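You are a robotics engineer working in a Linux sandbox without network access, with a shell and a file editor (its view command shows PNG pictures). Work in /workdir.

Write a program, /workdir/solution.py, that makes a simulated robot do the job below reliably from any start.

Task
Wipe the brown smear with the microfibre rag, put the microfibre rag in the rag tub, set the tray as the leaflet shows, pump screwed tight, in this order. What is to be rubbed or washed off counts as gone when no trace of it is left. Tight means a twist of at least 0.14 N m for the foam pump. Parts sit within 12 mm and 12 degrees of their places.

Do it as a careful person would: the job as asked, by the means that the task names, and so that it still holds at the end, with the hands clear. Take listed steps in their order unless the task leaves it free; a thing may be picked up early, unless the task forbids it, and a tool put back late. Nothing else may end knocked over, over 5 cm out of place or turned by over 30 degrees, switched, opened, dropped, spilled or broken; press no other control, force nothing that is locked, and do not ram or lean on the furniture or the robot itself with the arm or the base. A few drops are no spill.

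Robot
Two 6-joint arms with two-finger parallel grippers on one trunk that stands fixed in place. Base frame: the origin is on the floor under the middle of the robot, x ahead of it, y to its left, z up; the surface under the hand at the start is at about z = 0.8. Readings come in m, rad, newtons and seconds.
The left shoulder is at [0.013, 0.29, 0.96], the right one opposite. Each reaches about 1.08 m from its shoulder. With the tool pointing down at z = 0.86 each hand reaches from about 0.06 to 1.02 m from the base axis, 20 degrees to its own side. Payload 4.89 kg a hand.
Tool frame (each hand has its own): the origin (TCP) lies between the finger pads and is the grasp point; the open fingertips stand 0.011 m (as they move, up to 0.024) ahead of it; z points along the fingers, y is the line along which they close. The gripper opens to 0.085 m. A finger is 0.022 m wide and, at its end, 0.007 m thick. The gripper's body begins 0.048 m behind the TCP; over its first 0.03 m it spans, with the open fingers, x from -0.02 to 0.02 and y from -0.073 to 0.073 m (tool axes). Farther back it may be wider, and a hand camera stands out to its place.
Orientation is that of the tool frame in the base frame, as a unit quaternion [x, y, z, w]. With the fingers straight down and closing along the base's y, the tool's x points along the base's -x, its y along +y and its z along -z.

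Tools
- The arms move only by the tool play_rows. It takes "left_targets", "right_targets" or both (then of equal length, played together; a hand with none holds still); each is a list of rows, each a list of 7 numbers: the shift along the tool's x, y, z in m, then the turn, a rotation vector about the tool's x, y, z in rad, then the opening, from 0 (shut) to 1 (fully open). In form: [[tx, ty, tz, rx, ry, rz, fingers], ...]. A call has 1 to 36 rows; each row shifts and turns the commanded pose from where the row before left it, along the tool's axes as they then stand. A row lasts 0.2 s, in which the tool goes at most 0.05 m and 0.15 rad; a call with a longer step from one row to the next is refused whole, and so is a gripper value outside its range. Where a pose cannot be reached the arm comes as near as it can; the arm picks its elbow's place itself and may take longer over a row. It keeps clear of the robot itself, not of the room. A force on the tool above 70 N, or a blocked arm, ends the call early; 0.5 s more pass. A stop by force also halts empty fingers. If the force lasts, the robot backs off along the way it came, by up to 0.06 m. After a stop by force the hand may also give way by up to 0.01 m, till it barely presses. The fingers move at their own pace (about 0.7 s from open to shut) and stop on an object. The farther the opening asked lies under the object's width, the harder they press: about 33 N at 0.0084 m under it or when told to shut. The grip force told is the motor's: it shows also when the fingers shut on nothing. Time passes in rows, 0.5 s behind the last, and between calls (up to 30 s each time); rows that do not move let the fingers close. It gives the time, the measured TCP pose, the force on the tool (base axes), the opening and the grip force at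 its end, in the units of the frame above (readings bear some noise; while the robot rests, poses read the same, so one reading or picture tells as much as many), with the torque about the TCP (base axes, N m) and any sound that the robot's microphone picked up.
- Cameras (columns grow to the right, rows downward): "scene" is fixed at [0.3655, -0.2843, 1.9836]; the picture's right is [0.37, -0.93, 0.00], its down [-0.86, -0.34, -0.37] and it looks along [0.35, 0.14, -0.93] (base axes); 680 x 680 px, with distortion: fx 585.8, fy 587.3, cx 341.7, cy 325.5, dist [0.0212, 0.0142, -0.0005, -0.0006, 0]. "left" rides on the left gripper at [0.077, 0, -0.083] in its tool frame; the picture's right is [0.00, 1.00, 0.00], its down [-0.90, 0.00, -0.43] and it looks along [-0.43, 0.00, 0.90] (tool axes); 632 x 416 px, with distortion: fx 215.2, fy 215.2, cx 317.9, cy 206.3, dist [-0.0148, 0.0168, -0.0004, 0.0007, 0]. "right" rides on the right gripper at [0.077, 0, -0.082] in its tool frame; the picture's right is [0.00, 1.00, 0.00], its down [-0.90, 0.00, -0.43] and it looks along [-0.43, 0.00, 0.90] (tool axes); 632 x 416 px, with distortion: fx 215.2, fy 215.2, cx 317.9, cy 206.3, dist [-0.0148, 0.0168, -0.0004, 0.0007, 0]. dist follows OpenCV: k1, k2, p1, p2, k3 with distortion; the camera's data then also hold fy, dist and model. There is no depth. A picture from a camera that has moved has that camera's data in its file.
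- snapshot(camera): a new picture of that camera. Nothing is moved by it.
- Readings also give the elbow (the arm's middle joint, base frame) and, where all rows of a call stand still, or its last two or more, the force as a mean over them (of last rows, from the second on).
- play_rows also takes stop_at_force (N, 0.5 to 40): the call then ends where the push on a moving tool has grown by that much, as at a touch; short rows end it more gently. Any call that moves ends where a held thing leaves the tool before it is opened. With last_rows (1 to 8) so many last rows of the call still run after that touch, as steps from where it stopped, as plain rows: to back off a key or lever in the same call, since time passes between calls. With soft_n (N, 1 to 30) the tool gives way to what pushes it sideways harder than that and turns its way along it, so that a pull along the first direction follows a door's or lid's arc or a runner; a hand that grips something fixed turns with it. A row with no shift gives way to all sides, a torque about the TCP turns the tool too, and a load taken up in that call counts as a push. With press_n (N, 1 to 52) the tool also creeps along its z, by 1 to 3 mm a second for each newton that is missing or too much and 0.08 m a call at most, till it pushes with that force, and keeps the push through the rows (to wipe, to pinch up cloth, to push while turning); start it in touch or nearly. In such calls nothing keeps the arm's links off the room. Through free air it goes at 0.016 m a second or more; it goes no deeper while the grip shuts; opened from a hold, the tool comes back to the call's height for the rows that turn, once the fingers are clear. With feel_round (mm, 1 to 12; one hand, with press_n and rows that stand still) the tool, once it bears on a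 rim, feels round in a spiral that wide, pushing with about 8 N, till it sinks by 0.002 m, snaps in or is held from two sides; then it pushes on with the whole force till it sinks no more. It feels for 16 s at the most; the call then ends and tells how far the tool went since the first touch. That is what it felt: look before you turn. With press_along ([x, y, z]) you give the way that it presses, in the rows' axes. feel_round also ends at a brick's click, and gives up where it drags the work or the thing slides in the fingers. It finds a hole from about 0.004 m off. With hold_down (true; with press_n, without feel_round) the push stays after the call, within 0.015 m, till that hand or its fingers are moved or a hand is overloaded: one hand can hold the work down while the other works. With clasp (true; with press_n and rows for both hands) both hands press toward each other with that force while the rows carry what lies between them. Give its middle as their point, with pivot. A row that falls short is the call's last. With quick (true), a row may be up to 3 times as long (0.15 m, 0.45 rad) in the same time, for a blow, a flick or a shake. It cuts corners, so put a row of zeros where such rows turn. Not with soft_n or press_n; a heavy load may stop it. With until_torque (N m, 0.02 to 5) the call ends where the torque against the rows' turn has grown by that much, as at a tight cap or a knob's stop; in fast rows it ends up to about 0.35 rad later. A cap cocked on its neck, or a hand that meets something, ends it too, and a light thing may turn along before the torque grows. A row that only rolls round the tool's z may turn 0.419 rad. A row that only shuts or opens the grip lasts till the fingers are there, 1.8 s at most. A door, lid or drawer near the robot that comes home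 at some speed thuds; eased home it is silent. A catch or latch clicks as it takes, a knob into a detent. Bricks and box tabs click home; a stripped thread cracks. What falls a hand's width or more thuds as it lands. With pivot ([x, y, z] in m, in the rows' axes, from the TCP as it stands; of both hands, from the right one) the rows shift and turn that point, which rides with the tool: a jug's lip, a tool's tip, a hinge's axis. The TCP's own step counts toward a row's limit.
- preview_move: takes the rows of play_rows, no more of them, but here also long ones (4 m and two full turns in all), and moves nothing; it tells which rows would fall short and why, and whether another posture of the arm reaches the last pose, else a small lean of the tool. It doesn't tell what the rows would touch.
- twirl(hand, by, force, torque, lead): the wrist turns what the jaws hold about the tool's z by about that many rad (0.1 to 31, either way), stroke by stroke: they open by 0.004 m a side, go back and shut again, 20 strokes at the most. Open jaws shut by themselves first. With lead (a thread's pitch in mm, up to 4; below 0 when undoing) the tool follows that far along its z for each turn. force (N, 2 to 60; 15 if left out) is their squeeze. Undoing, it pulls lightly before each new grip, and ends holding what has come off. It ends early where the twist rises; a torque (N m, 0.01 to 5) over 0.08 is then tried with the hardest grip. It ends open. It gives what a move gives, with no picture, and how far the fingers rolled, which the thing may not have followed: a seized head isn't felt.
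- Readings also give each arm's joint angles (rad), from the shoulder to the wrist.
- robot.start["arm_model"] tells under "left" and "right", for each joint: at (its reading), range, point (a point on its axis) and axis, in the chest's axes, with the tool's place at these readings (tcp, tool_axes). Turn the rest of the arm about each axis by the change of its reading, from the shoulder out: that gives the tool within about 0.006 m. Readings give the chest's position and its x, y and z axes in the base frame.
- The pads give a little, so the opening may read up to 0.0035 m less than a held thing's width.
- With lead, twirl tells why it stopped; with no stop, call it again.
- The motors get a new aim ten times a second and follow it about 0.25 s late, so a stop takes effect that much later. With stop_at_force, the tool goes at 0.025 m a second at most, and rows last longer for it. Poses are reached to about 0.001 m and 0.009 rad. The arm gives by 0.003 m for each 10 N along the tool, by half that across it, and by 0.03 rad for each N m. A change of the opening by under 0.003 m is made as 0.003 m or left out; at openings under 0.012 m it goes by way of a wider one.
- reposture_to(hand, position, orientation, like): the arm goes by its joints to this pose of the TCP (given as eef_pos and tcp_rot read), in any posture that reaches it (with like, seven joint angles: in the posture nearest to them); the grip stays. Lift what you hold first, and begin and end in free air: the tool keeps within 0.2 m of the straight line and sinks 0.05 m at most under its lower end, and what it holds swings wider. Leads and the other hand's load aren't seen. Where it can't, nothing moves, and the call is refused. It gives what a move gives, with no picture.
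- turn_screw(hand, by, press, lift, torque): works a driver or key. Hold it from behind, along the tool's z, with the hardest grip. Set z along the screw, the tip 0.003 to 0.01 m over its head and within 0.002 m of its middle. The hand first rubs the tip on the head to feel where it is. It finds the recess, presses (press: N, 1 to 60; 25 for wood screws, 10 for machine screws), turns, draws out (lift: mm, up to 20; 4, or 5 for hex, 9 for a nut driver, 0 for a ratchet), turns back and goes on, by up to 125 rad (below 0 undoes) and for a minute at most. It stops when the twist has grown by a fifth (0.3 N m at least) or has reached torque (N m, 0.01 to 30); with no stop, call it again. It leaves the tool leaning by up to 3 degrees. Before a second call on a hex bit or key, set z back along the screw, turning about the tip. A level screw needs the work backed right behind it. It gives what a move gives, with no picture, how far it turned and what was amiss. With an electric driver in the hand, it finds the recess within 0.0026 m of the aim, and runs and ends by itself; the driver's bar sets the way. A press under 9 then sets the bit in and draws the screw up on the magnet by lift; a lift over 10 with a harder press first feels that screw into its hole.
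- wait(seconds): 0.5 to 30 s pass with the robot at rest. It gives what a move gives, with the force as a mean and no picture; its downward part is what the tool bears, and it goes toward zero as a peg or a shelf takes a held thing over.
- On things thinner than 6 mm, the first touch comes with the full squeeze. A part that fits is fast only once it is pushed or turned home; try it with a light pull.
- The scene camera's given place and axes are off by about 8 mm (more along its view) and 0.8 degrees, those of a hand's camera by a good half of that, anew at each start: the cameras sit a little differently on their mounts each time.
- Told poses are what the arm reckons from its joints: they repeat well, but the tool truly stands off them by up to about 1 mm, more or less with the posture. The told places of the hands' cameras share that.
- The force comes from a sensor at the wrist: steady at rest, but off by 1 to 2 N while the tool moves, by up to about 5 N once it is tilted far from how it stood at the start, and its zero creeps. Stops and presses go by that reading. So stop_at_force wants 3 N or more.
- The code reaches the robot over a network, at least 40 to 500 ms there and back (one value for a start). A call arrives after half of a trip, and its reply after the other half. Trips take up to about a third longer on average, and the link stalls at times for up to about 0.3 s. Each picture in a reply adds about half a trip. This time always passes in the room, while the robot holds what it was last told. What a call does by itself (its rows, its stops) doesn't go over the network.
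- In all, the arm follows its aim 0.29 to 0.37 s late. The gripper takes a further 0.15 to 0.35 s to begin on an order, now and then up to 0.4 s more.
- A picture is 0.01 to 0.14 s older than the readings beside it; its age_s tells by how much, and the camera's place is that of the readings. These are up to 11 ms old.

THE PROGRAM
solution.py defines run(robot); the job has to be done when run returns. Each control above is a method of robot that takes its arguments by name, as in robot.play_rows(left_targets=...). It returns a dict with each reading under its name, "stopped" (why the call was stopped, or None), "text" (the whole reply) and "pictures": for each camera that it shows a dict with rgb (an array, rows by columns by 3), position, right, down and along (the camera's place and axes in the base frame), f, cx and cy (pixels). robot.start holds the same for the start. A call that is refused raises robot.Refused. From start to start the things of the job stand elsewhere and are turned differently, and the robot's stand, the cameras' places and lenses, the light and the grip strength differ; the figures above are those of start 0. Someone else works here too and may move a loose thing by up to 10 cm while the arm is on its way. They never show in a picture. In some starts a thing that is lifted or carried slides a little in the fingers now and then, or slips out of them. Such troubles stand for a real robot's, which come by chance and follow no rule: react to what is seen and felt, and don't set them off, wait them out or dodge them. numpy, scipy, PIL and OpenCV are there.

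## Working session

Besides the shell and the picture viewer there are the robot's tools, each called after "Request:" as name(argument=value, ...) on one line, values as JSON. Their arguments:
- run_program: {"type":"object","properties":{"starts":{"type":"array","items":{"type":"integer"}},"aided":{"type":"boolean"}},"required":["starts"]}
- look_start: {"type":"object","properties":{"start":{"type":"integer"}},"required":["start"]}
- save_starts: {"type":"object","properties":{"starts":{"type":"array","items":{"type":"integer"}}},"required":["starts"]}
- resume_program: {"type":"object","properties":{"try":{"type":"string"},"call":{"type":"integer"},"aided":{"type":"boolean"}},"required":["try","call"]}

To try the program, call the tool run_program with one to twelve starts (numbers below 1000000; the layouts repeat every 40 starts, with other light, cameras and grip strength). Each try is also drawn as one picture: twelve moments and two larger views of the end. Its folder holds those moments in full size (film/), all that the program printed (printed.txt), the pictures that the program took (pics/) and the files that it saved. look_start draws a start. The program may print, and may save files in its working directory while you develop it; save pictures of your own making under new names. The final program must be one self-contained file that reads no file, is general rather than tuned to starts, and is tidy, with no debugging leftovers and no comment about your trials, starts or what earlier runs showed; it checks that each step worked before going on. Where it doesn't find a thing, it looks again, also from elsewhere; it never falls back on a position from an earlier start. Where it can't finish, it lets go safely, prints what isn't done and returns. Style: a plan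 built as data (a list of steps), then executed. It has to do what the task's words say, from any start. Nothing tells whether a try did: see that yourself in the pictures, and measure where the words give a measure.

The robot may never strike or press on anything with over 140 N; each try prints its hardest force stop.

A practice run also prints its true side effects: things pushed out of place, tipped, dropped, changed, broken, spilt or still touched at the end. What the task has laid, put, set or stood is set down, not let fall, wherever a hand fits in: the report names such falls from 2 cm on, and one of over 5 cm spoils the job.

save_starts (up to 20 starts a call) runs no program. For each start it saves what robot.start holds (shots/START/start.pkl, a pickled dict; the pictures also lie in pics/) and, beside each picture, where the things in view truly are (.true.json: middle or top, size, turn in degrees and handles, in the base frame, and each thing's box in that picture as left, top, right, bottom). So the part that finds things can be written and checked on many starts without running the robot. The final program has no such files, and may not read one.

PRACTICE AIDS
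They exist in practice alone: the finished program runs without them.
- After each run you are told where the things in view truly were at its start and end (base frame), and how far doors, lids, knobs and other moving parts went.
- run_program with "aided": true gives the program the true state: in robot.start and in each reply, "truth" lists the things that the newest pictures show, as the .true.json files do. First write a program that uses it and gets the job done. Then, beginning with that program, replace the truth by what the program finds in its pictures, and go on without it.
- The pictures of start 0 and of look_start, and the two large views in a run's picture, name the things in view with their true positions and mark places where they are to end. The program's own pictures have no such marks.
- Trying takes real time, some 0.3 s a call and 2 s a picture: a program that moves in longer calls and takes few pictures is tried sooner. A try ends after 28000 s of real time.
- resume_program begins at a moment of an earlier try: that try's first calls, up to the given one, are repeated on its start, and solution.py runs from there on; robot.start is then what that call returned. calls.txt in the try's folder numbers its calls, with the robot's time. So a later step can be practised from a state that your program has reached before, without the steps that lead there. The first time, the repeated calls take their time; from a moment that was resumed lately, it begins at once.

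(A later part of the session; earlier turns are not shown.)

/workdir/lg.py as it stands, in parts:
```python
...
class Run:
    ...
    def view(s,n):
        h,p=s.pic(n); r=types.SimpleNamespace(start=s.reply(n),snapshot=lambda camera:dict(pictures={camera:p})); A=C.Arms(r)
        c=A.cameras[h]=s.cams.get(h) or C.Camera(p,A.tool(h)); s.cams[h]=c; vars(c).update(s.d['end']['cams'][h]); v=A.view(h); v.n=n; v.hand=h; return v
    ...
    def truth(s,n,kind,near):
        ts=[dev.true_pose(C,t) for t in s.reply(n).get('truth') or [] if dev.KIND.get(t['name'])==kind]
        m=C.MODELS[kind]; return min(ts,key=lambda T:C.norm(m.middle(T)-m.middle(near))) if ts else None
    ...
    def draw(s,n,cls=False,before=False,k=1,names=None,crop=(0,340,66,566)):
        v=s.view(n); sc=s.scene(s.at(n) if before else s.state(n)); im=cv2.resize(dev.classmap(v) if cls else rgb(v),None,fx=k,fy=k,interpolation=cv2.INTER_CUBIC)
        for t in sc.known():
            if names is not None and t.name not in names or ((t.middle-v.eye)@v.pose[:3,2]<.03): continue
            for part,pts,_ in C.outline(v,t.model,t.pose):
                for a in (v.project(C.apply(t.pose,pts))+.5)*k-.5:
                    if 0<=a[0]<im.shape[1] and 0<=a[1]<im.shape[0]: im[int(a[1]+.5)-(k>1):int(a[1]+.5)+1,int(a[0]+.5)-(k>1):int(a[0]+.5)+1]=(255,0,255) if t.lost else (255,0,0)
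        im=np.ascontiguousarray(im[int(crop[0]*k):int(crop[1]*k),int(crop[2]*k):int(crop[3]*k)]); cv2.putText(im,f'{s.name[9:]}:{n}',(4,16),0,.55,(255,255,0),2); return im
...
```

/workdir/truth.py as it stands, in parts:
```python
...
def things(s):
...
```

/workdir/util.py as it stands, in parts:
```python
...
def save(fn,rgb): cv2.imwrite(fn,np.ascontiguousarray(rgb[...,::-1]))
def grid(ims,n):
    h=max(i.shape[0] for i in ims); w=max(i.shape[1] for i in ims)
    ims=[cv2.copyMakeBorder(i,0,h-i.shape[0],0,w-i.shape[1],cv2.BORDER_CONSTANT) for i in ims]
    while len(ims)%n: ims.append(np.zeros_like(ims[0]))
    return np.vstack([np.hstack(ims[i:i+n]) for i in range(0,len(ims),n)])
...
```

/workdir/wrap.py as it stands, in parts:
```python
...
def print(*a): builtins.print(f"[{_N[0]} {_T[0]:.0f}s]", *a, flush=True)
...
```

```bash
cd /workdir && cat src/i_job.py
```

```text
# ------------------------------------------------------------------ the job

KINDS = {"tray": "tray", "leaflet": "leaflet", "tub": "tub", "stand": "stand", "bottle": "bottle",
         "block": "block", "dish": "dish", "soap": "soap", "pump": "pump",
         "orange miniature": "orange", "blue miniature": "blue", "pink miniature": "pink",
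         "right glass": "glass", "left glass": "glass", "right cover": "cover", "left cover": "cover"}

# Each part's place: on what, where on it, and how deep within it.
SEATS = {
    "bottle": ("tray", shift(*BOTTLE_MARK, TRAY_FLOOR), 0.0),
    "pump": ("bottle", shift(z=0.021), 0.104),
    "dish": ("tray", shift(z=TRAY_FLOOR), 0.0),
    "soap": ("dish", shift(z=DISH_FLOOR), 0.012),
    "right glass": ("tray", shift(GLASS_MARK[0], -GLASS_MARK[1], TRAY_FLOOR), 0.0),
    "left glass": ("tray", shift(*GLASS_MARK, TRAY_FLOOR), 0.0),
    "right cover": ("right glass", shift(z=0.071), 0.014),
    "left cover": ("left glass", shift(z=0.071), 0.014),
    "block": ("tray", shift(*BLOCK_MARK, TRAY_FLOOR), 0.0),
    "orange miniature": ("block", shift(0, HOLE_PITCH, HOLE_FLOOR), 0.019),
    "blue miniature": ("block", shift(0, 0, HOLE_FLOOR), 0.019),
    "pink miniature": ("block", shift(0, -HOLE_PITCH, HOLE_FLOOR), 0.019),
}

# Views of the whole counter (hand, x, y, yaw, pitch), and of the tray (hand, yaw, pitch).
OVERVIEW = [("left", .45, .25, 0, .07), ("right", .48, -.45, 0, .07), ("right", .89, -.58, 0, .45),
            ("right", .85, -.25, -.17, .42), ("left", .87, .28, .09, .45), ("left", .83, .05, .17, .42)]
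TRAY_VIEWS = [("left", 1.22, .15), ("left", -1.4, .32), ("right", -1.22, .15), ("right", 1.4, .32)]

RAG_PAINTS, RAG_OPENING, RAG_ROOM = ("rag", "purple"), 0.06, 0.025
PINCH_HEIGHT, RAG_CARRIED = COUNTER + 0.03, COUNTER + 0.17
LANE, WIPING_PUSH = 0.03, 8.0
SCREWING_PUSH, TIGHT, ROLL_RANGE, THREAD_PITCH = 10.0, 0.3, 2.8, 0.004


def raised(points, height):
    points = np.asarray(points)
    return np.concatenate([points, np.full(points.shape[:-1] + (1,), height)], -1)


class Job(Worker):
    """The steps of the job. Each can be tried again after a setback, and ends only when seen to be done."""

    def __init__(self, robot):
        super().__init__(robot, KINDS)
        self.rag = None
        self.dragged = {"tray": np.zeros(3), "tub": np.zeros(3)}

    def survey(self):
        """Calibrate the cameras on the tray, and find the counter's edges, the things, the smear and the rag."""
        scene, tray, views = self.scene, self.scene["tray"], []

        def gaze(hand, *sight):
            if len(views) > 1:
                self.make_way_for(hand)
            self.travel(hand, gazing(*sight))
            views.append(self.arms.view(hand))

        for hand, x, y, yaw, pitch in OVERVIEW:
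            self.arms.opening[hand] = FULL_OPENING
            gaze(hand, (x, y, COUNTER), yaw, pitch, 0.43)
        scene.measure_counter(views)
        for thing in (tray, scene["leaflet"]):
            where, score = scene.search(thing, views)
            if where is None:
                raise Setback(f"{thing} is not to be seen")
            scene.adopt(thing, where, views)
        for hand, yaw, pitch in TRAY_VIEWS:
            gaze(hand, tray.middle, yaw, pitch, 0.32)
        close = views[len(OVERVIEW):]
        tray.pose = calibrate(views, marks_aligned(close, tray.pose))
        scene.measure_counter(views[:len(OVERVIEW)])
        for thing in list(scene.things.values())[1:]:
            where, score = scene.search(thing, views)
            if score > CONVINCING / 2:
                scene.adopt(thing, where, views)
        scene.smear = scene.patch_of(views, ["smear"], COUNTER, but=())
        self.rag = scene.patch_of(close, RAG_PAINTS, COUNTER + 0.012, but=[tray])
        if not len(scene.smear) or not len(self.rag):
            raise Setback("the smear or the rag is not to be seen")
        views.clear()
        for thing in scene.things.values():
            if thing.lost:
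                self.find(thing)

    def gap_to_smear(self, thing, poses):
        """How near a thing in these poses comes to the smear, seen from above."""
        points = apply(inverse(poses), raised(self.scene.smear[::3], COUNTER + 0.01))
        gaps = np.min([part.distance(points.reshape(-1, 3)) for part in thing.model.solids], axis=0)
        return gaps.reshape(points.shape[:-1]).min(-1)

    def clear_smear(self):
        """Move aside what stands on the smear, or so near that the rag would sweep it along."""
        scene = self.scene
        for _ in range(12):
            loose = [thing for thing in scene.known() if thing.kind in GRASPS
                     and self.gap_to_smear(thing, thing.pose) < RAG_SWEEP]
            if loose:
                thing = max(loose, key=lambda thing: thing.model.height)
                self.bring(thing, self.aside(thing, 2))
                continue
            view = self.inspect(raised(scene.smear.mean(0), COUNTER))
            scene.smear = scene.patch_of([view], ["smear"], COUNTER, but=(), near=scene.smear)
            covering = [scene[name] for name in self.dragged if self.gap_to_smear(scene[name], scene[name].pose) < 0.012]
            if covering:
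                self.dragged[covering[0].name] += self.drag(covering[0], self.way_off_smear(covering[0]))
            elif all(self.gap_to_smear(thing, thing.pose) >= RAG_SWEEP for thing in scene.known() if thing.kind in GRASPS):
                return
        raise Setback("the smear cannot be got clear")

    def way_off_smear(self, thing):
        """The short pull that takes the tray or the tub farthest from the smear without meeting anything."""
        ways = 0.04 * SPOKES[::5 if thing.name == "tray" else 45] @ thing.pose[:3, :3].T
        moved = pose(ways) @ thing.pose
        shells = apply(moved, thing.model.corners)
        free = self.scene.gaps(shells, 0.0, [thing])[:, 1:].min(-1) > 0.005
        return ways[np.argmax(free + self.gap_to_smear(thing, moved))]

    def see_rag(self, view):
        self.rag = self.scene.patch_of([view], RAG_PAINTS, COUNTER + 0.015, but=[self.scene["tray"], self.scene["tub"]])
        return len(self.rag) > 300

    def find_rag(self):
        for spot in [raised(self.rag.mean(0), COUNTER)] * bool(len(self.rag)) + [self.scene["tray"].middle] + SWEEP[::-1]:
            if self.see_rag(self.inspect(spot, distance=0.38)):
                return
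        raise Setback("the rag is nowhere to be seen")

    def plan_pinch(self):
        """The hand, and the tool's pose, for pinching the rag across its middle and taking it to the tub."""
        middle = self.rag.mean(0)
        along = heading(np.linalg.svd(self.rag - middle, full_matrices=False)[2][0])
        inner = self.rag[np.argsort(norm(self.rag - middle))[[0, 20, 50, 90, 140, 200]]]
        options = []
        for hand in HANDS:
            onward = self.planner.stance(hand, [raised(self.scene["tub"].middle[:2], PINCH_HEIGHT + 0.02)], 0.03)[0]
            for point in raised(inner, PINCH_HEIGHT):
                cost, turn = self.planner.stance(hand, [point], RAG_OPENING, along + ENDS)
                options.append((cost + onward + 20 * norm(point[:2] - middle), hand, pose(point) @ turn))
        cost, hand, tool = min(options, key=lambda option: option[0])
        if np.isinf(cost):
            raise Setback("the rag is out of reach")
        return hand, tool

    def take_rag(self):
        """Pinch the rag up from wherever it lies."""
        for _ in range(5):
            if self.has_rag:
                return
            if len(self.rag) <= 300:
                self.find_rag()
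            hand, tool = self.plan_pinch()
            middle = self.rag.mean(0)
            self.make_way_for(hand)
            self.arms.opening[hand] = RAG_OPENING
            self.travel(hand, shift(z=0.15) @ tool)
            if not self.see_rag(self.look(hand)) or norm(self.rag.mean(0) - middle) > 0.02:
                continue
            self.go(hand, shift(z=0.025) @ tool, pace=0.025)
            self.go(hand, shift(z=-0.025) @ tool, pace=0.004, stop_at_force=TOUCH)
            self.arms.set_fingers(hand, 0.0, rows=9, press_n=5, press_along=(-tool[2, :3]).tolist())
            self.hand, self.has_rag, self.rag = hand, True, self.rag[:1]
            self.go(hand, shift(z=RAG_CARRIED - PINCH_HEIGHT) @ tool, pace=0.025)
        raise Setback("the rag could not be taken")

    def lanes(self, stain):
        """The ends of strokes that cover a stain and keep clear of the things round it."""
        grid = GRID.reshape(-1, 2)
        grid = grid[norm(grid - stain.mean(0)) < 0.2]
        grid = grid[cdist(grid, stain[::3]).min(1) < 0.02]
        grid = grid[self.scene.gaps(raised(grid, COUNTER + 0.015)[:, None], 0.0)[:, 1:].min(-1) > RAG_ROOM]
        low, high = stain[:, 0].min(), stain[:, 0].max()
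        count = int((high - low) / LANE) + 1
        lanes = [grid[np.abs(grid[:, 0] - low - (k + 0.5) / count * (high - low)) < GRID_STEP] for k in range(count)]
        return [lane[[lane[:, 1].argmin(), lane[:, 1].argmax()]] for lane in lanes if len(lane)]

    def rub(self, stain):
        """Press the rag on the counter and go to and fro over a stain, lane by lane and back again."""
        hand, lanes = self.hand, self.lanes(stain)
        if not lanes:
            raise Setback("the rag cannot be brought to what is left of the smear")
        points = np.concatenate([stain.mean(0)[None]] + [lane[[0, 1, 0]] for lane in lanes + lanes[::-1]] + [stain.mean(0)[None]])
        cost, turn = self.planner.stance(hand, raised(np.concatenate(lanes), PINCH_HEIGHT), 0.01)
        if np.isinf(cost):
            raise Setback("the smear is out of reach")
        start = pose(raised(points[0], PINCH_HEIGHT)) @ turn
        self.make_way_for(hand)
        self.travel(hand, shift(z=RAG_CARRIED - PINCH_HEIGHT) @ start)
        self.go(hand, shift(z=0.025) @ start, pace=0.025)
        self.go(hand, shift(z=-0.02) @ start, pace=0.004, stop_at_force=TOUCH)
        strokes = pose(raised(points[1:], self.arms.tool(hand)[2, 3])) @ turn
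        stopped = self.go(hand, *strokes, pace=0.02, press_n=WIPING_PUSH, press_along=(-turn[2, :3]).tolist())
        self.go(hand, shift(z=RAG_CARRIED - PINCH_HEIGHT) @ self.arms.tool(hand), pace=0.025)
        if stopped:
            raise Setback(f"the wiping was cut short: {stopped}")

    def over_tub(self):
        """Bring the rag over the middle of the tub, along its length. Gives the pose for letting go."""
        tub = self.scene["tub"]
        point = raised(tub.middle[:2], PINCH_HEIGHT + 0.02)
        yaws = heading(tub.pose[:3, 0]) + np.add.outer(ENDS, [-0.3, 0, 0.3]).ravel()
        cost, turn = self.planner.stance(self.hand, [point], 0.05, yaws)
        if np.isinf(cost):
            raise Setback("the tub is out of reach")
        self.make_way_for(self.hand)
        self.travel(self.hand, pose(raised(point[:2], RAG_CARRIED + 0.01)) @ turn)
        return pose(point) @ turn

    def wipe_smear(self):
        """Rub till the other hand's camera finds no trace."""
        stain = self.scene.smear
        for _ in range(4):
            self.take_rag()
            self.rub(stain)
            self.over_tub()
            stain = self.scene.traces(self.inspect(raised(self.scene.smear.mean(0), COUNTER), pitch=0.3))
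            if not len(stain):
                self.scene.smear = stain
                return
        raise Setback("traces of the smear are left")

    def stow_rag(self):
        """Lower the rag into the tub and see that it lies within the rim."""
        tub = self.scene["tub"]
        for _ in range(4):
            self.take_rag()
            tool, aimed = self.over_tub(), tub.middle
            if not self.scene.track(tub, self.look(self.hand)):
                self.find(tub)
            if norm(tub.middle - aimed) > 0.01:
                continue
            self.go(self.hand, shift(z=0.03) @ tool, pace=0.015)
            self.go(self.hand, tool, pace=0.005, stop_at_force=TOUCH)
            self.has_rag = False
            self.arms.set_fingers(self.hand, 0.05)
            self.go(self.hand, shift(z=0.12) @ tool, pace=0.015)
            view = self.inspect(tub.middle, pitch=0.0)
            if self.scene.track(tub, view) and self.see_rag(view):
                offsets = np.abs(apply(inverse(tub.pose), raised(self.rag, COUNTER)))[:, :2]
                if np.mean((offsets < tub.model.corners.max(0)[:2]).all(1)) > 0.9:
                    return
        raise Setback("the rag does not lie in the tub")

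    def put_back(self, name):
        """Draw the tray or the tub back if it had to make way for the wiping."""
        for _ in range(3):
            if norm(self.dragged[name]) < 0.02:
                return
            self.dragged[name] += self.drag(self.scene[name], -self.dragged[name])
        raise Setback(f"the {name} is not back in its place")

    def goal_of(self, name):
        support, place, sink = SEATS[name]
        places = place @ spin("z", ANY_SIDE) if name == "pump" else self.scene[name].model.alike(place)
        return Goal(places, self.scene[support], sink)

    def seat(self, name, goal=None):
        """Bring a part to its place, after what it rests on."""
        thing, goal = self.scene[name], goal or self.goal_of(name)
        if goal.support.name in SEATS and name != "pump":
            self.seat(goal.support.name)
        self.bring(thing, goal)
        if thing.model.symmetry == 2 and (inverse(goal.poses[0]) @ thing.pose)[0, 0] < 0:
            thing.pose = thing.pose @ spin("z", np.pi)

    def stand_bottle(self):
        """Stand the bottle on its mark or, if the hands could not screw the pump on there, nearer on the tray."""
        tray = self.scene["tray"]
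        places = shift(BOTTLE_MARK[0] - np.array([0, 0.04, 0.08, 0.12]), 0, TRAY_FLOOR)
        costs = [self.planner.steadying(tray.pose @ place)[0] + 3 * bool(k) + 0.3 * k for k, place in enumerate(places)]
        self.seat("bottle", Goal(places[[np.argmin(costs)]], tray))

    def screw_pump(self):
        """One hand steadies the bottle; the other turns the collar, stroke by stroke, till it is tight."""
        bottle, pump = self.scene["bottle"], self.scene["pump"]
        if not self.goal_of("pump").met_by(pump) or not bottle.upright:
            self.stand_bottle()
            self.seat("pump")
        cost, hand, tool = self.planner.steadying(bottle.pose)
        if np.isinf(cost):
            raise Setback("the two hands cannot get at the bottle")
        driver, aimed = other(hand), bottle.pose
        self.travel(driver, PARKED[driver])
        self.arms.opening[hand] = opening = self.planner.opening(hand, tool, 0.054)
        self.travel(hand, tool @ shift(z=-STAND_OFF))
        if not self.scene.track(bottle, self.look(hand)) or norm((bottle.pose - aimed)[:3, 3]) > 0.008:
            raise Setback("the bottle is not where it was")
        self.close_on(hand, bottle, pose((bottle.pose - aimed)[:3, 3]) @ tool, 0.054, STEADYING.squeeze)
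        try:
            self.tighten(driver)
        finally:
            self.withdraw(hand, opening)
            self.travel(hand, PARKED[hand])
        view = self.inspect(pump.middle, pitch=0.9, distance=0.22, but=[bottle, pump])
        if not (self.scene.track(bottle, view) and self.scene.track(pump, view)) or pump.pose[2, 3] - bottle.pose[2, 3] > 0.0205:
            raise Setback("the pump is not screwed home")

    def collar_grip(self, hand):
        """The grip on the pump's collar, with the nozzle clear of the fingers, that leaves most room to turn."""
        bottle, pump = self.scene["bottle"], self.scene["pump"]
        foot = raised(bottle.pose[:2, 3], pump.pose[2, 3])
        tools = pose(foot) @ spin("z", heading(pump.pose[:3, 0]) + ENDS) @ COLLAR_GRIP
        rolls = Posture(hand, tools).roll
        return tools[np.argmin(np.where(rolls > -ROLL_RANGE, rolls, np.inf))]

    def tighten(self, hand):
        bottle, pump = self.scene["bottle"], self.scene["pump"]
        self.arms.opening[hand] = FULL_OPENING
        self.travel(hand, self.collar_grip(hand) @ shift(z=-STAND_OFF))
        self.scene.track(pump, self.look(hand))
        for _ in range(7):
            tool = self.collar_grip(hand)
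            self.travel(hand, tool @ shift(z=-STAND_OFF))
            self.close_on(hand, pump, tool, 0.0366, 0.012)
            grip, idle = inverse(self.arms.tool(hand)) @ pump.pose, self.arms.torque(hand)[2]
            angles = np.r_[0, 0, 0, np.arange(0, ROLL_RANGE - Posture(hand, tool).roll, 0.14)]
            stopped = self.arms.follow(hand, spin("z", angles) @ shift(z=angles * THREAD_PITCH / (2 * np.pi)),
                                       press_n=SCREWING_PUSH, until_torque=TIGHT)
            twist = self.arms.torque(hand)[2] - idle
            pump.move_to(self.arms.tool(hand) @ grip)
            self.withdraw(hand, FULL_OPENING)
            if stopped:
                print(f"the pump stopped turning under a twist of {twist:.2f} N m")
                return
        raise Setback("the pump does not get tight")

    def check_tray(self):
        """Look at the finished tray from two sides, and mend what is amiss."""
        for side in (np.pi - 0.9, np.pi + 0.9):
            view = self.inspect(self.scene["tray"].middle, side, 0.45, 0.33)
            for name in ("tray", *SEATS):
                if self.scene.agreement(self.scene[name], view)[1] > 0.4:
                    self.scene.track(self.scene[name], view)
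        for name in SEATS:
            self.seat(name)

    def let_go(self):
        """Set down whatever is held."""
        if self.held:
            self.put(self.aside(self.held, 4))

    def park(self):
        self.let_go()
        if self.has_rag:
            self.stow_rag()
        for hand in sorted(HANDS, key=lambda hand: self.arms.tool(hand)[2, 3]):
            self.travel(hand, PARKED[hand])


Step = namedtuple("Step", "purpose action arguments", defaults=[()])
PLAN = [
    Step("find the things", Job.survey),
    Step("clear the smear", Job.clear_smear),
    Step("wipe the smear", Job.wipe_smear),
    Step("put the rag in the tub", Job.stow_rag),
    Step("leave the tub in its place", Job.put_back, ("tub",)),
    Step("leave the tray in its place", Job.put_back, ("tray",)),
    Step("stand the bottle on the tray", Job.stand_bottle),
    Step("put the pump in the bottle", Job.seat, ("pump",)),
    Step("screw the pump tight", Job.screw_pump),
    *(Step(f"put the {name} in its place", Job.seat, (name,)) for name in SEATS if name != "pump"),
    Step("check the tray", Job.check_tray),
    Step("clear the hands", Job.park),
]
TRIES = 4


def carry_out(job, step):
    """Try a step till it is done. Says whether it is."""
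    for _ in range(TRIES):
        try:
            job.let_go()
            step.action(job, *step.arguments)
            print(f"done: {step.purpose}")
            return True
        except (Setback, job.arms.robot.Refused) as setback:
            print(f"setback ({step.purpose}): {setback}")
    return False


def run(robot):
    job, undone = Job(robot), []
    for step in PLAN:
        if (PLAN[0] in undone and step is not PLAN[-1]) or not carry_out(job, step):
            undone.append(step)
    for step in undone:
        print(f"NOT DONE: {step.purpose}")
```

```bash
cd /workdir && cat mk.py wrap.py lg.py rt.py mock.py dev.py; cat truth.py
```

```text
"""python mk.py final | python mk.py dev [LAST=n] [RESUME=('014_start0',3)] [STOP_ON_FAIL=0] [EXTRA=@file]"""
import sys,dev
src=dev.source()
if sys.argv[1]=='dev':
    o=dict(LAST='None',RESUME='None',STOP_ON_FAIL='1',EXTRA='None'); o.update(a.split('=',1) for a in sys.argv[2:])
    if o['EXTRA'].startswith('@'): o['EXTRA']=repr(open(o['EXTRA'][1:]).read())
    src+='\n'+''.join(f'{k} = {v}\n' for k,v in o.items())+open('/workdir/wrap.py').read()
open('/workdir/solution.py','w').write(src); compile(src,'solution.py','exec'); print(len(src.splitlines()),'lines')


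# ================================================================== DEV WRAPPER
import builtins, pickle, time, traceback
_LOG, _EV, _N, _T = [], [], [0], [0.0]
def print(*a): builtins.print(f"[{_N[0]} {_T[0]:.0f}s]", *a, flush=True)
class _Spy:
    def __init__(s, robot): s._r = robot; s.start = robot.start; s.Refused = robot.Refused
    def __getattr__(s, name):
        f = getattr(s._r, name)
        def g(**kw):
            o = f(**kw); _N[0] += 1; _T[0] = o.get('time', _T[0])
            _LOG.append(dict(n=_N[0], name=name, kw=kw, reply={k: v for k, v in o.items() if k != 'pictures'},
                             cam={h: {k: v for k, v in c.items() if k != 'rgb'} for h, c in (o.get('pictures') or {}).items()}))
            if o.get('stopped') and not ({'stop_at_force', 'until_torque'} & set(kw)): print('STOPPED', o['stopped'])
            return o
        return g
def _state(job):
    sc = job.scene
    return dict(n=_N[0], things={k: dict(pose=t.pose, lost=t.lost, riders=[r.name for r in t.riders], votes=t.votes) for k, t in sc.things.items()},
                low=sc.low.copy(), high=sc.high.copy(), smear=sc.smear, opening=dict(job.arms.opening),
                cams={h: dict(mount=c.mount, told_mount=c.told_mount, counter_colour=c.counter_colour) for h, c in job.arms.cameras.items()},
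                job={k: (v.name if isinstance(v, Thing) else pickle.loads(pickle.dumps(v))) for k, v in vars(job).items() if k not in ('arms', 'scene', 'planner')})
def _restore(job, st):
    sc = job.scene
    for k, d in st['things'].items():
        t = sc[k]; t.pose, t.lost, t.votes, t.riders = d['pose'], d['lost'], d['votes'], [sc[r] for r in d['riders']]
    sc.low, sc.high, sc.smear = st['low'], st['high'], st['smear']; job.arms.opening = dict(st['opening'])
    for k, v in st['job'].items(): setattr(job, k, sc[v] if k == 'held' and v else v)
def _spy_method(cls, name):
    f = getattr(cls, name)
    def g(self, thing, *a, **k):
        before = _state(_JOB[0]); out = f(self, thing, *a, **k)
        _EV.append(dict(what=name, n=_N[0], thing=thing.name, state=before, after=thing.pose, out=out, votes=thing.votes)); return out
    setattr(cls, name, g)
_JOB = []
for _m in ('track', 'track_in_hand', 'search'): _spy_method(Scene, _m)
_view = Arms.view
def _view2(self, hand):
    v = _view(self, hand); _EV.append(dict(what='view', n=_N[0], hand=hand, state=_state(_JOB[0]))); return v
Arms.view = _view2
_take = Worker.take
def _take2(self, thing, tr):
    t = thing.pose @ tr.grasp
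    print(f"take {thing.name} {tr.hand} cost {tr.cost:.2f} w {tr.width} tilt {np.degrees(lean(t @ DOWN)):.0f} roll {Posture(tr.hand, t).roll:.1f} to {tr.goal.support}"); return _take(self, thing, tr)
Worker.take = _take2
def run(robot):
    spy = _Spy(robot)
    if RESUME:
        old = pickle.load(open(f'/workdir/runs/{RESUME[0]}/log.pkl', 'rb')); spy.start = {}
        for l in old['log']:
            if l['n'] <= dict(old['steps'])[RESUME[1]]['n']: spy.start.update(l['reply'])
    else: _LOG.append(dict(n=0, name='start', kw={}, reply={k: v for k, v in robot.start.items() if k != 'pictures'}, cam={}))
    job = Job(spy); _JOB.append(job); steps = []; first = 0; t0 = time.time(); c0 = time.process_time()
    if RESUME:
        old = pickle.load(open(f'/workdir/runs/{RESUME[0]}/log.pkl', 'rb')); first = RESUME[1]; st = dict(old['steps'])[first]
        _restore(job, st); _N[0] = st['n']
        for h in HANDS:
            l = [l for l in old['log'] if h in l['cam']][0]; r = [k for k in old['log'] if k['n'] == l['n'] - 1][0]['reply']
            c = job.arms.cameras[h] = Camera(dict(l['cam'][h], rgb=np.zeros((416, 632, 3))), pose(r[h + '_eef_pos'], Rotation.from_quat(r[h + '_tcp_rot']).as_rotvec()))
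            vars(c).update(st['cams'][h])
        _LOG.extend(l for l in old['log'] if l['n'] <= st['n']); steps = [s for s in old['steps'] if s[0] < first]
    def dump(): pickle.dump(dict(log=_LOG, ev=_EV, steps=steps, end=_state(job), resume=RESUME), open('log.pkl', 'wb'))
    try:
        bad = []
        for k, step in list(enumerate(PLAN))[first:LAST]:
            steps.append((k, _state(job)))
            if not carry_out(job, step):
                bad.append(step.purpose)
                if STOP_ON_FAIL or k == 0: break
            dump()
        steps.append((k + 1, _state(job)))
        if EXTRA: exec(EXTRA, globals(), dict(job=job, robot=spy))
        print('NOT DONE', bad, 'real', round(time.time() - t0), 'cpu', round(time.process_time() - c0))
    except Exception:
        print(traceback.format_exc())
    finally:
        dump()
"""log tools: R=Run('015_start0'); R.view(n); R.scene(state); R.report(); R.show([...])"""
import dev,pickle,sys,glob,os,cv2,numpy as np,types
from util import grid,save
C=dev.core()
def rgb(v): return np.clip(v.colour**.7*170,0,255).astype(np.uint8)
class Run:
    def __init__(s,name):
        s.name=name; s.d=pickle.load(open(f'/workdir/runs/{name}/log.pkl','rb')); s.log={l['n']:l for l in s.d['log']}; s.ev=s.d['ev']; s.cams={}
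    def reply(s,n):
        o={}
        for k in sorted(s.log):
            if k<=n: o.update(s.log[k]['reply'])
        return o
    def pic(s,n):
        l=s.log[n]; h=l['kw']['camera']; ns=[k for k in sorted(s.log) if s.log[k]['name']=='snapshot']
        if n<min(e['n'] for e in s.ev): return Run(s.d['resume'][0]).pic(n)
        f=sorted(glob.glob(f'/workdir/runs/{s.name}/pics/*.png'),key=lambda f:int(os.path.basename(f).split('_')[0]))[ns.index(n)-len(ns)]; assert h in f
        return h,dict(l['cam'][h],rgb=cv2.imread(f)[...,::-1].copy())
    def view(s,n):
        h,p=s.pic(n); r=types.SimpleNamespace(start=s.reply(n),snapshot=lambda camera:dict(pictures={camera:p})); A=C.Arms(r)
        c=A.cameras[h]=s.cams.get(h) or C.Camera(p,A.tool(h)); s.cams[h]=c; vars(c).update(s.d['end']['cams'][h]); v=A.view(h); v.n=n; v.hand=h; return v
    def scene(s,st):
        sc=C.Scene(C.KINDS)
        for k,d in st['things'].items():
            t=sc[k]; t.pose,t.lost,t.votes,t.riders=d['pose'],d['lost'],d['votes'],[sc[r] for r in d['riders']]
        sc.low,sc.high,sc.smear=st['low'],st['high'],st['smear']; return sc
    def state(s,n):
        """beliefs after all that followed call n"""
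        e=[e for e in s.ev if e['n']>n]; return e[0]['state'] if e else s.d['end']
    def at(s,n): return [e for e in s.ev if e['n']==n and e['what']=='view'][0]['state']
    def truth(s,n,kind,near):
        ts=[dev.true_pose(C,t) for t in s.reply(n).get('truth') or [] if dev.KIND.get(t['name'])==kind]
        m=C.MODELS[kind]; return min(ts,key=lambda T:C.norm(m.middle(T)-m.middle(near))) if ts else None
    def err(s,n,name,W):
        k=C.KINDS[name]; m=C.MODELS[k]; T=s.truth(n,k,W)
        if T is None: return '?'
        d=(m.middle(W)-m.middle(T))*1000; return f"{d[0]:.1f},{d[1]:.1f},{d[2]:.1f} {np.degrees(m.error(W,T)[1]):.0f}d"+(f" lean{np.degrees(C.lean(W)):.0f}/{np.degrees(C.lean(T)):.0f}" if max(C.lean(W),C.lean(T))>.02 else '')
    def report(s,a=24,b=9999,only=None):
        for e in s.ev:
            if a<=e['n']<=b and e['what']!='view' and (not only or any(o in e['thing'] for o in only)):
                W0=e['state']['things'][e['thing']]['pose']; W=e['out'][0] if e['what']=='search' else e['after']
                print(e['n'],e['what'][-4:],e['thing'][:9],'|',s.err(e['n'],e['thing'],W0) if W0 is not None else '','->',s.err(e['n'],e['thing'],W) if W is not None else None,f"{e['out'][1]:.2f}" if e['what']=='search' else '' if e['out'] else 'LOST')
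    def draw(s,n,cls=False,before=False,k=1,names=None,crop=(0,340,66,566)):
        v=s.view(n); sc=s.scene(s.at(n) if before else s.state(n)); im=cv2.resize(dev.classmap(v) if cls else rgb(v),None,fx=k,fy=k,interpolation=cv2.INTER_CUBIC)
        for t in sc.known():
            if names is not None and t.name not in names or ((t.middle-v.eye)@v.pose[:3,2]<.03): continue
            for part,pts,_ in C.outline(v,t.model,t.pose):
                for a in (v.project(C.apply(t.pose,pts))+.5)*k-.5:
                    if 0<=a[0]<im.shape[1] and 0<=a[1]<im.shape[0]: im[int(a[1]+.5)-(k>1):int(a[1]+.5)+1,int(a[0]+.5)-(k>1):int(a[0]+.5)+1]=(255,0,255) if t.lost else (255,0,0)
        im=np.ascontiguousarray(im[int(crop[0]*k):int(crop[1]*k),int(crop[2]*k):int(crop[3]*k)]); cv2.putText(im,f'{s.name[9:]}:{n}',(4,16),0,.55,(255,255,0),2); return im
    def calls(s,a,b):
        for n in range(a,b+1):
            if n not in s.log: continue
            l=s.log[n]; r=l['reply']; kw=l['kw']; h=kw.get('camera') or ('left' if 'left_targets' in kw else 'right')
            if l['name']=='snapshot': print(n,'snap',h); continue
            print(n,h[0],len(kw[h+'_targets']),'op%.4f'%(kw[h+'_targets'][-1][6]*.085),*[k[:7] for k in kw if 'targets' not in k],r[h+'_eef_pos'],'w',r[h+'_width'],'g',r[h+'_grasp_force'],'F',r[h+'_contact_force'],(r['stopped'] or '')[:70])
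"""re-run tracking events of logs with current code: python rt.py run[,run] [names] [t = start from truth]"""
from lg import *
import time
C.print=lambda *a:None
for r in sys.argv[1].split(','):
    R=Run(r); out=[]
    for e in R.ev:
        if e['what'] not in('track','track_in_hand') or (len(sys.argv)>2 and sys.argv[2]!='all' and not any(o in e['thing'] for o in sys.argv[2].split(','))): continue
        sc=R.scene(e['state']); t=sc[e['thing']]; v=R.view(e['n']); T=R.truth(e['n'],t.kind,t.pose)
        if len(sys.argv)>3 and T is not None:
            t.pose=T if e['what']!='track' or t.kind=='pump' else C.shift(*T[:2,3],t.pose[2,3])@C.spin('z',C.heading(T[:3,0]))
        a=R.err(e['n'],t.name,t.pose); t0=time.time(); getattr(sc,e['what'])(t,v); t0=time.time()-t0
        ev=sc.evidence(t,[v]) if e['what']=='track' else [C.Evidence(v,t.model)]
        print(r[9:],e['n'],e['what'][-4:],t.name[:9],'|',a,'->',R.err(e['n'],t.name,t.pose),'b%.2f s%.2f'%(C.backing(ev,t.pose),C.scores(ev,t.pose[None])[0][0]),'LOST'*bool(t.lost),'%.1fs'%t0 if t0>.3 else '')
"""kinematic dry run of the plan on true layouts: python mock.py 'range(40)' [v]"""
import dev,truth,pickle,sys,time,numpy as np,builtins,traceback
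C=dev.core(); FIX=pickle.load(open('fixed.pkl','rb')); V=len(sys.argv)>2
class Robot:
    class Refused(Exception): pass
    def __init__(s):
        s.T={h:C.PARKED[h].copy() for h in C.HANDS}; s.w={h:.085 for h in C.HANDS}; s.t=0; s.turn=0; s.obj={h:0 for h in C.HANDS}; s.start=s.read(); s.minease=1
    def read(s,stopped=None):
        o=dict(stopped=stopped,time=s.t)
        for h in C.HANDS: o.update({h+'_eef_pos':s.T[h][:3,3],h+'_tcp_rot':C.Rotation.from_matrix(s.T[h][:3,:3]).as_quat(),h+'_width':s.w[h],h+'_ft_torque':[0,0,0],h+'_grasp_force':9})
        return o
    def play_rows(s,**kw):
        h='left' if 'left_targets' in kw else 'right'; stopped=None; s.t+=.9
        assert 1<=len(kw[h+'_targets'])<=36
        for r in kw[h+'_targets']:
            assert C.norm(r[:3])<=.05 and C.norm(r[3:6])<=.15 and 0<=r[6]<=1,r
            s.T[h]=s.T[h]@C.pose(r[:3],r[3:6]); s.t+=.2; s.w[h]=max(r[6]*.085,s.obj[h] if r[6]*.085<s.obj[h] else 0)
            if r[6]*.085>s.obj[h]+.001 and s.w[h]>0 and s.closed.get(h): s.obj[h]=0; s.closed[h]=False
            if r[6]*.085<s.obj[h]: s.closed[h]=True
            s.minease=min(s.minease,C.Posture(h,s.T[h]).ease)
            if 'until_torque' in kw:
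                s.turn+=r[5]
                if s.turn>9.5: stopped='torque'; break
        return s.read(stopped)
class FV:
    def __init__(s,tool): s.tool=tool
def view(a,h): a.robot.t+=.5; return FV(a.tool(h))
C.Arms.view=view; C.Scene.review=lambda *a,**k:None; C.Scene.track=lambda s,t,v:True; C.Scene.track_in_hand=lambda *a:True
C.Scene.agreement=lambda *a:(1,1); C.Scene.traces=lambda s,v:np.zeros((0,2)); C.Worker.read_label=lambda s,t:None
close=C.Worker.close_on
def close_on(s,h,t,tool,w,q): s.arms.robot.obj[h]=w; return close(s,h,t,tool,w,q)
C.Worker.close_on=close_on
take=C.Worker.take; NOTE=[]
def take2(s,t,tr):
    T=t.pose@tr.grasp; tl=np.degrees(C.lean(T@C.DOWN))
    if V or tr.cost>2.5 or (tr.goal.support is None and not len(s.scene.smear)): NOTE.append(f"{t.name[:9]}:{tr.hand[0]} c{tr.cost:.1f} t{tl:.0f}{'' if tr.goal.support else ' aside'}")
    take(s,t,tr)
C.Worker.take=take2
drag=C.Worker.drag
def drag2(s,t,w): NOTE.append(f'drag {t.name} {w[:2].round(2)}'); return drag(s,t,w)
C.Worker.drag=drag2
sf=C.Arms.set_fingers
def sf2(a,h,w,rows=1,**o):
    if w==0: a.robot.obj[h]=.007
    return sf(a,h,w,rows,**o)
C.Arms.set_fingers=sf2
C.print=lambda *a:NOTE.append(' '.join(map(str,a))) if not a[0].startswith(('done','the pump stopped')) else None
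def make(s):
    r=Robot(); r.closed={}; j=C.Job(r); sc=j.scene; tt=dev.true_things(C,s); T=truth.things(s); sm=np.array(T['brown smear'][0]['centre'][:2])
    for t in sc.things.values():
        m=[i for i,(k,W) in enumerate(tt) if k==t.kind]
        if m: t.move_to(tt.pop(m[0])[1])
    for t in sc.things.values():
        if t.pose is not None and t.kind!='pump': t.pose=t.model.grounded(t.pose,.8)
    sc['leaflet'].move_to(FIX[s]['leaflet'] if s in FIX else C.shift(*(sm+[.265,-.29]),.8)); sc['stand'].move_to(FIX[s]['stand'] if s in FIX else C.shift(*(sm+[.192,-.522]),.8))
    sc.low,sc.high=sm+[-.34,-.985],sm+[.503,.413]
    G=C.GRID.reshape(-1,2); full=G[C.norm((G-sm)/[.0525,.085])<1]
    def patch(views,paints,level,but,near=None):
        if 'smear' in paints: return full[sc.gaps(C.raised(full,.802)[:,None],0.)[:,3:].min(-1)>0]
        W=sc['tub'].pose if getattr(j,'stowed',0) else sc['tray'].pose
        return G[(np.abs(C.apply(C.inverse(W),C.raised(G,.8))[:,:2])<[.09,.05]).all(1)]
    sc.patch_of=patch; sc.smear=patch(0,['smear'],0,0); j.rag=patch(0,['rag'],0,0)
    ot=j.over_tub
    def ot2(): j.stowed=1; return ot()
    j.over_tub=ot2
    return j
if __name__=='__main__':
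  for s in eval(sys.argv[1]):
    NOTE.clear(); j=make(s); c0=time.process_time(); C.TRIES=1
    try:
        for st in C.PLAN[1:]:
            if st.action is C.Job.screw_pump:
                tg=j.tighten
                def t2(h): tg(h); j.scene['pump'].pose[2,3]=j.scene['bottle'].pose[2,3]+.017
                j.tighten=t2
            if not C.carry_out(j,st): break
    except Exception: NOTE.append(traceback.format_exc()[-600:])
    print(s,f'{j.arms.robot.t:.0f}s cpu {time.process_time()-c0:.0f} ease {j.arms.robot.minease:.1f}','; '.join(NOTE),flush=True)
"""load src/*.py into one namespace + truth helpers"""
import glob,pickle,sys,os,types,numpy as np
def source(upto='z',root='/workdir/src'): return ''.join(open(f).read() for f in sorted(glob.glob(root+'/*.py')) if os.path.basename(f)[0]<=upto)
def core(upto='z'):
    m=types.ModuleType('core'); sys.modules['core']=m
    for f in sorted(glob.glob('/workdir/src/*.py')):
        if os.path.basename(f)[0]<=upto: exec(compile(open(f).read(),f,'exec'),m.__dict__)
    return m
KIND={'guest tray':'tray','tub':'tub','foam wash bottle':'bottle','miniature block':'block','body lotion miniature':'orange','mouth rinse miniature':'blue','face gel miniature':'pink','tooth glass':'glass','glass cover':'cover','china dish':'dish','guest soap':'soap','foam pump':'pump'}
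def true_pose(C,t):
    k=KIND[t['name']]; yaw=np.radians(t['yaw'])
    if k=='tub': return C.shift(t['top'][0],t['top'][1],t['top'][2]-.004)@C.spin('z',yaw+np.pi/2)
    m=C.MODELS[k]
    if k=='pump':
        tl=np.radians(t['tilt'])
        if t['tilt']<30: R=C.spin('z',yaw-np.pi/2)
        elif t['tilt']<86: R=C.spin('z',yaw-np.pi/2)@C.spin('y',tl)
        else: R=C.spin('z',yaw)@C.spin('x',tl)
        return C.pose(t['centre'])@R@C.shift(-.008,0,-.0825)@C.spin('z',np.pi)
    return C.pose(t['centre'])@C.spin('z',yaw+np.pi/2)@C.shift(z=-t['size'][2]/2)
def true_things(C,s):
    import truth
    out=[]
    for n,ts in truth.things(s%40).items():
        if n in KIND:
            for t in ts: out.append((KIND[n],true_pose(C,t)))
    return out
np.set_printoptions(precision=4,suppress=True,linewidth=170)
def toolpose(C,st,h): return C.pose(st[h+'_eef_pos'],C.Rotation.from_quat(st[h+'_tcp_rot']).as_rotvec())
def views(C,d,names,cams=None):
    from util import ld
    cams={} if cams is None else cams; out=[]
    for n in names:
        e=ld(f'{d}/{n}.pkl'); st=e['st']
        h=min(('left','right'),key=lambda h:np.linalg.norm(np.array(st[h+'_eef_pos'])-e['cam']['position']))
        T=toolpose(C,st,h)
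        if h not in cams: cams[h]=C.Camera(e['cam'],T)
        v=C.View(cams[h],e['cam'],T); v.hand=h; v.truth=e.get('truth'); v.width=st[h+'_width']; v.name=n; out.append(v)
    return out,cams
SHOW=dict(counter=(215,205,170),smear=(150,100,0),glass=(0,255,255),murk=(0,150,200),rag=(110,140,90),purple=(150,0,200),brown=(70,45,30),white=(255,255,255),card=(230,200,255),steel=(130,130,140),black=(20,20,20),yellow=(255,230,0),label=(200,220,80),green=(0,130,0),leaf=(120,255,0),mint=(100,255,180),tube=(190,255,190),teal=(0,90,90),blue=(0,60,255),pink=(255,60,160),orange=(255,130,0),wood=(170,80,40),hole=(90,0,0))
def classmap(v): return np.clip(sum(v.chances[k][...,None]/255.*np.array(c) for k,c in SHOW.items()),0,255).astype(np.uint8)
import json,pickle,numpy as np
def things(s):
    out={}
    seen=[]
    for c in ('scene','right','left'):
        d=json.load(open(f'shots/{s}/pics/000_{c}.true.json'))
        for t in d['things']:
            key=(t['name'],tuple(t.get('centre',t.get('top'))))
            if key in seen: continue
            seen.append(key); out.setdefault(t['name'],[]).append(t)
    return out
```

```bash
cd /workdir && export OMP_NUM_THREADS=1 && cat > t1.py <<'E'
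from lg import *
R=Run('015_start3')
ims=[R.draw(n,before=True) for n in (96,116,142)]
# wipe result
sn=[n for n in sorted(R.log) if R.log[n]['name']=='snapshot']
print(sn); print([(k,s['n']) for k,s in R.d['steps']])
for n in sn:
    if 52<n<84: ims.append(R.draw(n,names=[]))
save(grid(ims,3),'v/a.png')
E
python t1.py; sed -n 1,40p util.py | grep -n "def grid\|def save"; cat runs/015_start3/printed.txt | head -40
```

```text
[2, 4, 7, 9, 12, 14, 16, 18, 21, 23, 26, 33, 35, 40, 42, 44, 46, 51, 53, 55, 68, 70, 77, 80, 82, 87, 89, 91, 96, 98, 100, 102, 104, 109, 111, 116, 118, 120, 122, 124, 129, 131, 133, 138, 140, 142, 144]
[(0, 0), (1, 23), (2, 53), (3, 68), (4, 77), (5, 77), (6, 77), (7, 140), (8, 144)]
15:def save(fn,rgb): cv2.imwrite(fn,np.ascontiguousarray(rgb[...,::-1]))
16:def grid(ims,n):
[23 46s] done: find the things
[26 76s] the tray is not where it was, but 0.025 m away
[26 76s] take right cover left cost 0.51 w 0.058 tilt 0 roll 2.4 to None
[31 86s] setback (clear the smear): the right cover was not gripped: the fingers stand 0.0543 m apart
[33 91s] the right cover is not where it was, but 0.094 m away
[35 95s] take right cover left cost 0.45 w 0.058 tilt 10 roll -0.1 to None
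[53 128s] done: clear the smear
[55 133s] the tray is not where it was, but 0.027 m away
[68 172s] done: wipe the smear
[77 191s] done: put the rag in the tub
[77 191s] done: leave the tub in its place
[77 191s] done: leave the tray in its place
[82 204s] take bottle right cost 0.14 w 0.054 tilt 0 roll 0.3 to the tray
[96 231s] the bottle is not where it was, but 0.045 m away
[104 244s] take bottle right cost 0.04 w 0.054 tilt 0 roll -2.1 to the tray
[116 264s] the bottle is not where it was, but 0.035 m away
[124 276s] take bottle right cost 0.03 w 0.054 tilt 0 roll 0.3 to the tray
[140 301s] done: stand the bottle on the tray
[144 319s] setback (put the pump in the bottle): there is no way to grip the pump
[144 319s] setback (put the pump in the bottle): there is no way to grip the pump
[144 319s] setback (put the pump in the bottle): there is no way to grip the pump
[144 319s] setback (put the pump in the bottle): there is no way to grip the pump
[144 319s] NOT DONE ['put the pump in the bottle'] real 375 cpu 55Traceback (most recent call last):
  File "/workdir/t1.py", line 9, in <module>
    save(grid(ims,3),'v/a.png')
    ~~~~^^^^^^^^^^^^^^^^^^^^^^^
  File "/workdir/util.py", line 15, in save
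    def save(fn,rgb): cv2.imwrite(fn,np.ascontiguousarray(rgb[...,::-1]))
                                                          ~~~^^^^^^^^^^
TypeError: string indices must be integers, not 'tuple'
```

```bash
cd /workdir && export OMP_NUM_THREADS=1 && sed -i "s/save(grid(ims,3),'v\/a.png')/save('v\/a.png',grid(ims,3))/" t1.py && python t1.py >/dev/null && echo ok
```

```text
ok
```

View /workdir/v/a.png

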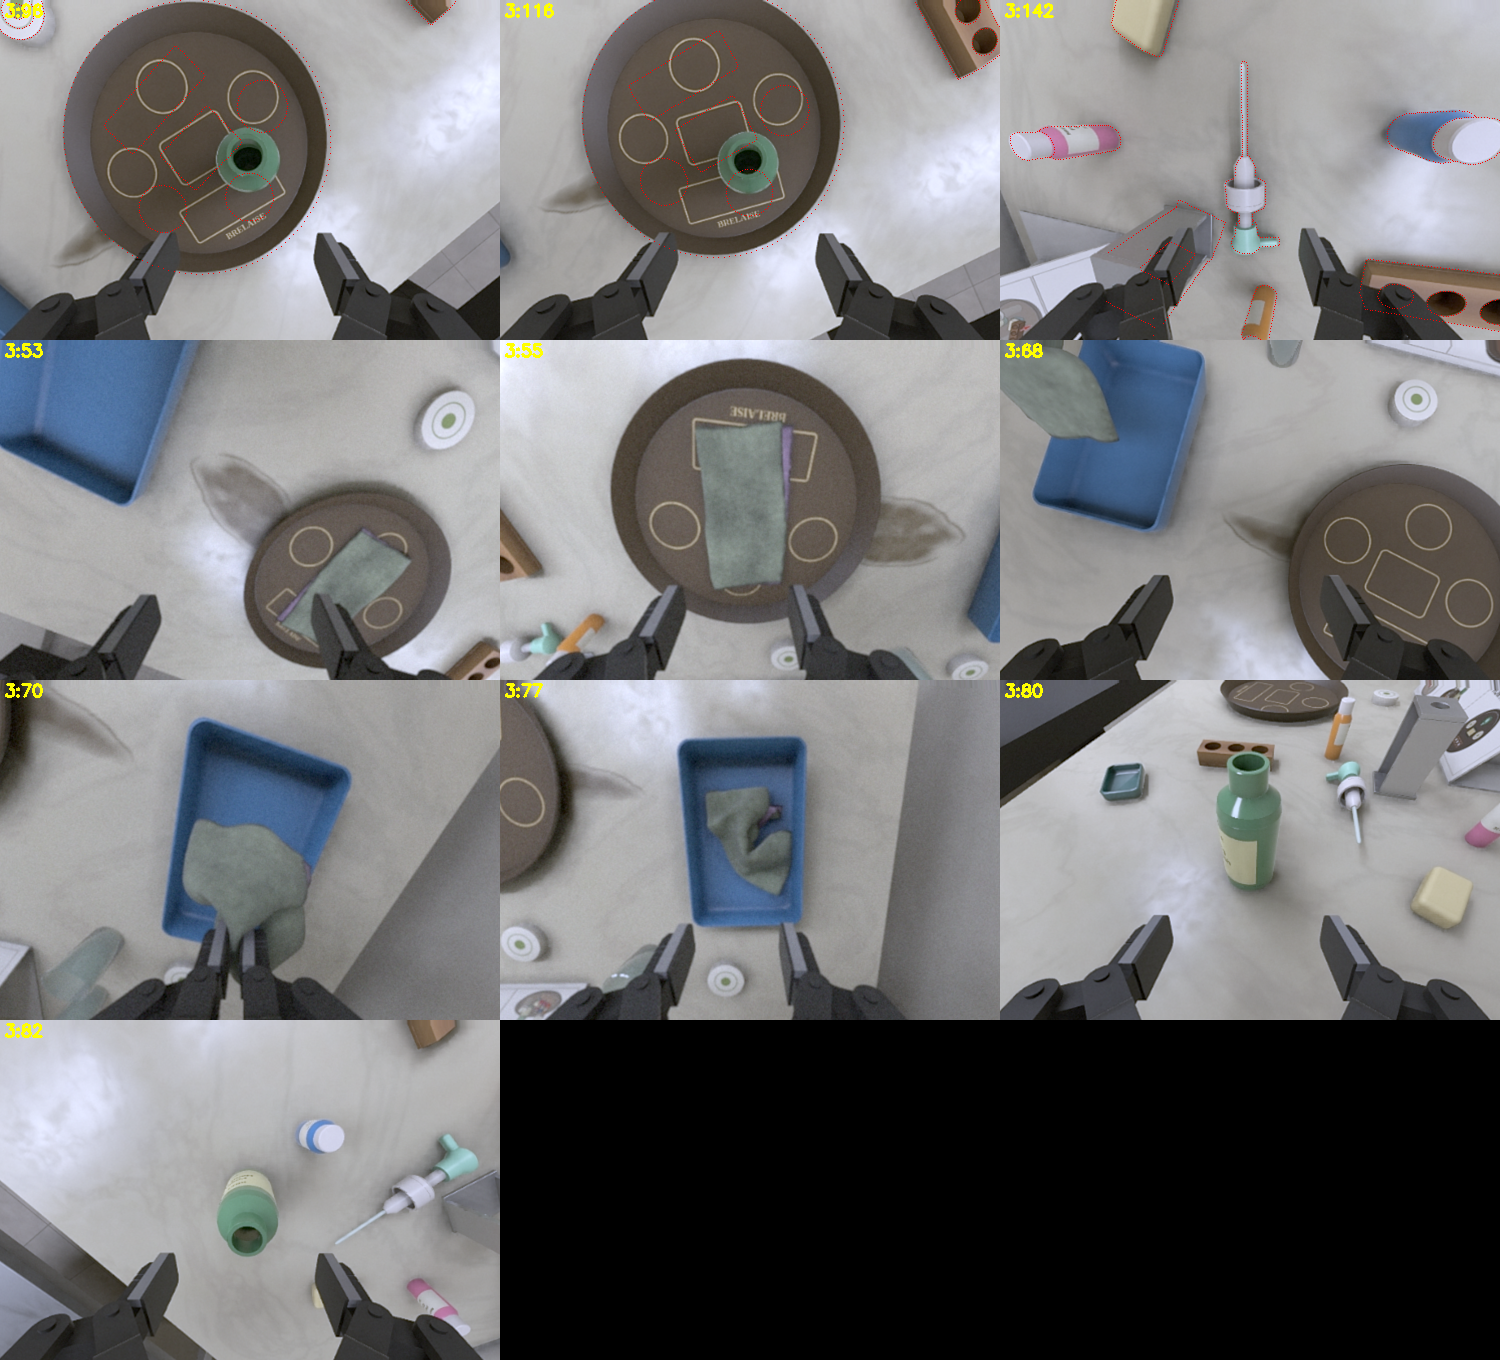

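```bash
cd /workdir && export OMP_NUM_THREADS=1 && ls runs && cat > t1.py <<'E'
from lg import *
R=Run('015_start3')
ims=[]
for n in (53,68,77):
    v=R.view(n); d=v.tone-v.ground
    ims+= [R.draw(n,cls=True,names=[]), np.repeat(np.clip(200+d[...,2]*300,0,255).astype(np.uint8)[0:340,66:566,None],3,2), np.repeat(np.clip(160+d[...,1]*1000,0,255).astype(np.uint8)[0:340,66:566,None],3,2)]
save('v/a.png',grid(ims,3))
E
python t1.py && echo ok; python - <<'E'
import truth
print(truth.things(3)['brown smear'], truth.things(0)['brown smear'])
E
```

```text
003_start0
004_start0
005_start0
006_start0
007_start0
008_start0
009_start0
010_start0
011_start0
012_start0
013_start0
013_start12
013_start17
013_start2
013_start21
013_start22
013_start27
013_start29
013_start3
013_start32
013_start39
013_start5
014_start0
014_start1
015_start0
015_start12
015_start3
015_start5
ok
[{'name': 'brown smear', 'centre': [0.678, 0.285, 0.8], 'size': [0.17, 0.105, 0.001], 'yaw': -90.0, 'tilt': 0, 'foot_top_z': [0.8, 0.801], 'box': [231, 242, 287, 301]}] [{'name': 'brown smear', 'centre': [0.678, 0.135, 0.8], 'size': [0.17, 0.105, 0.001], 'yaw': -90.0, 'tilt': 0, 'foot_top_z': [0.8, 0.801], 'box': [184, 303, 254, 362]}]
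```

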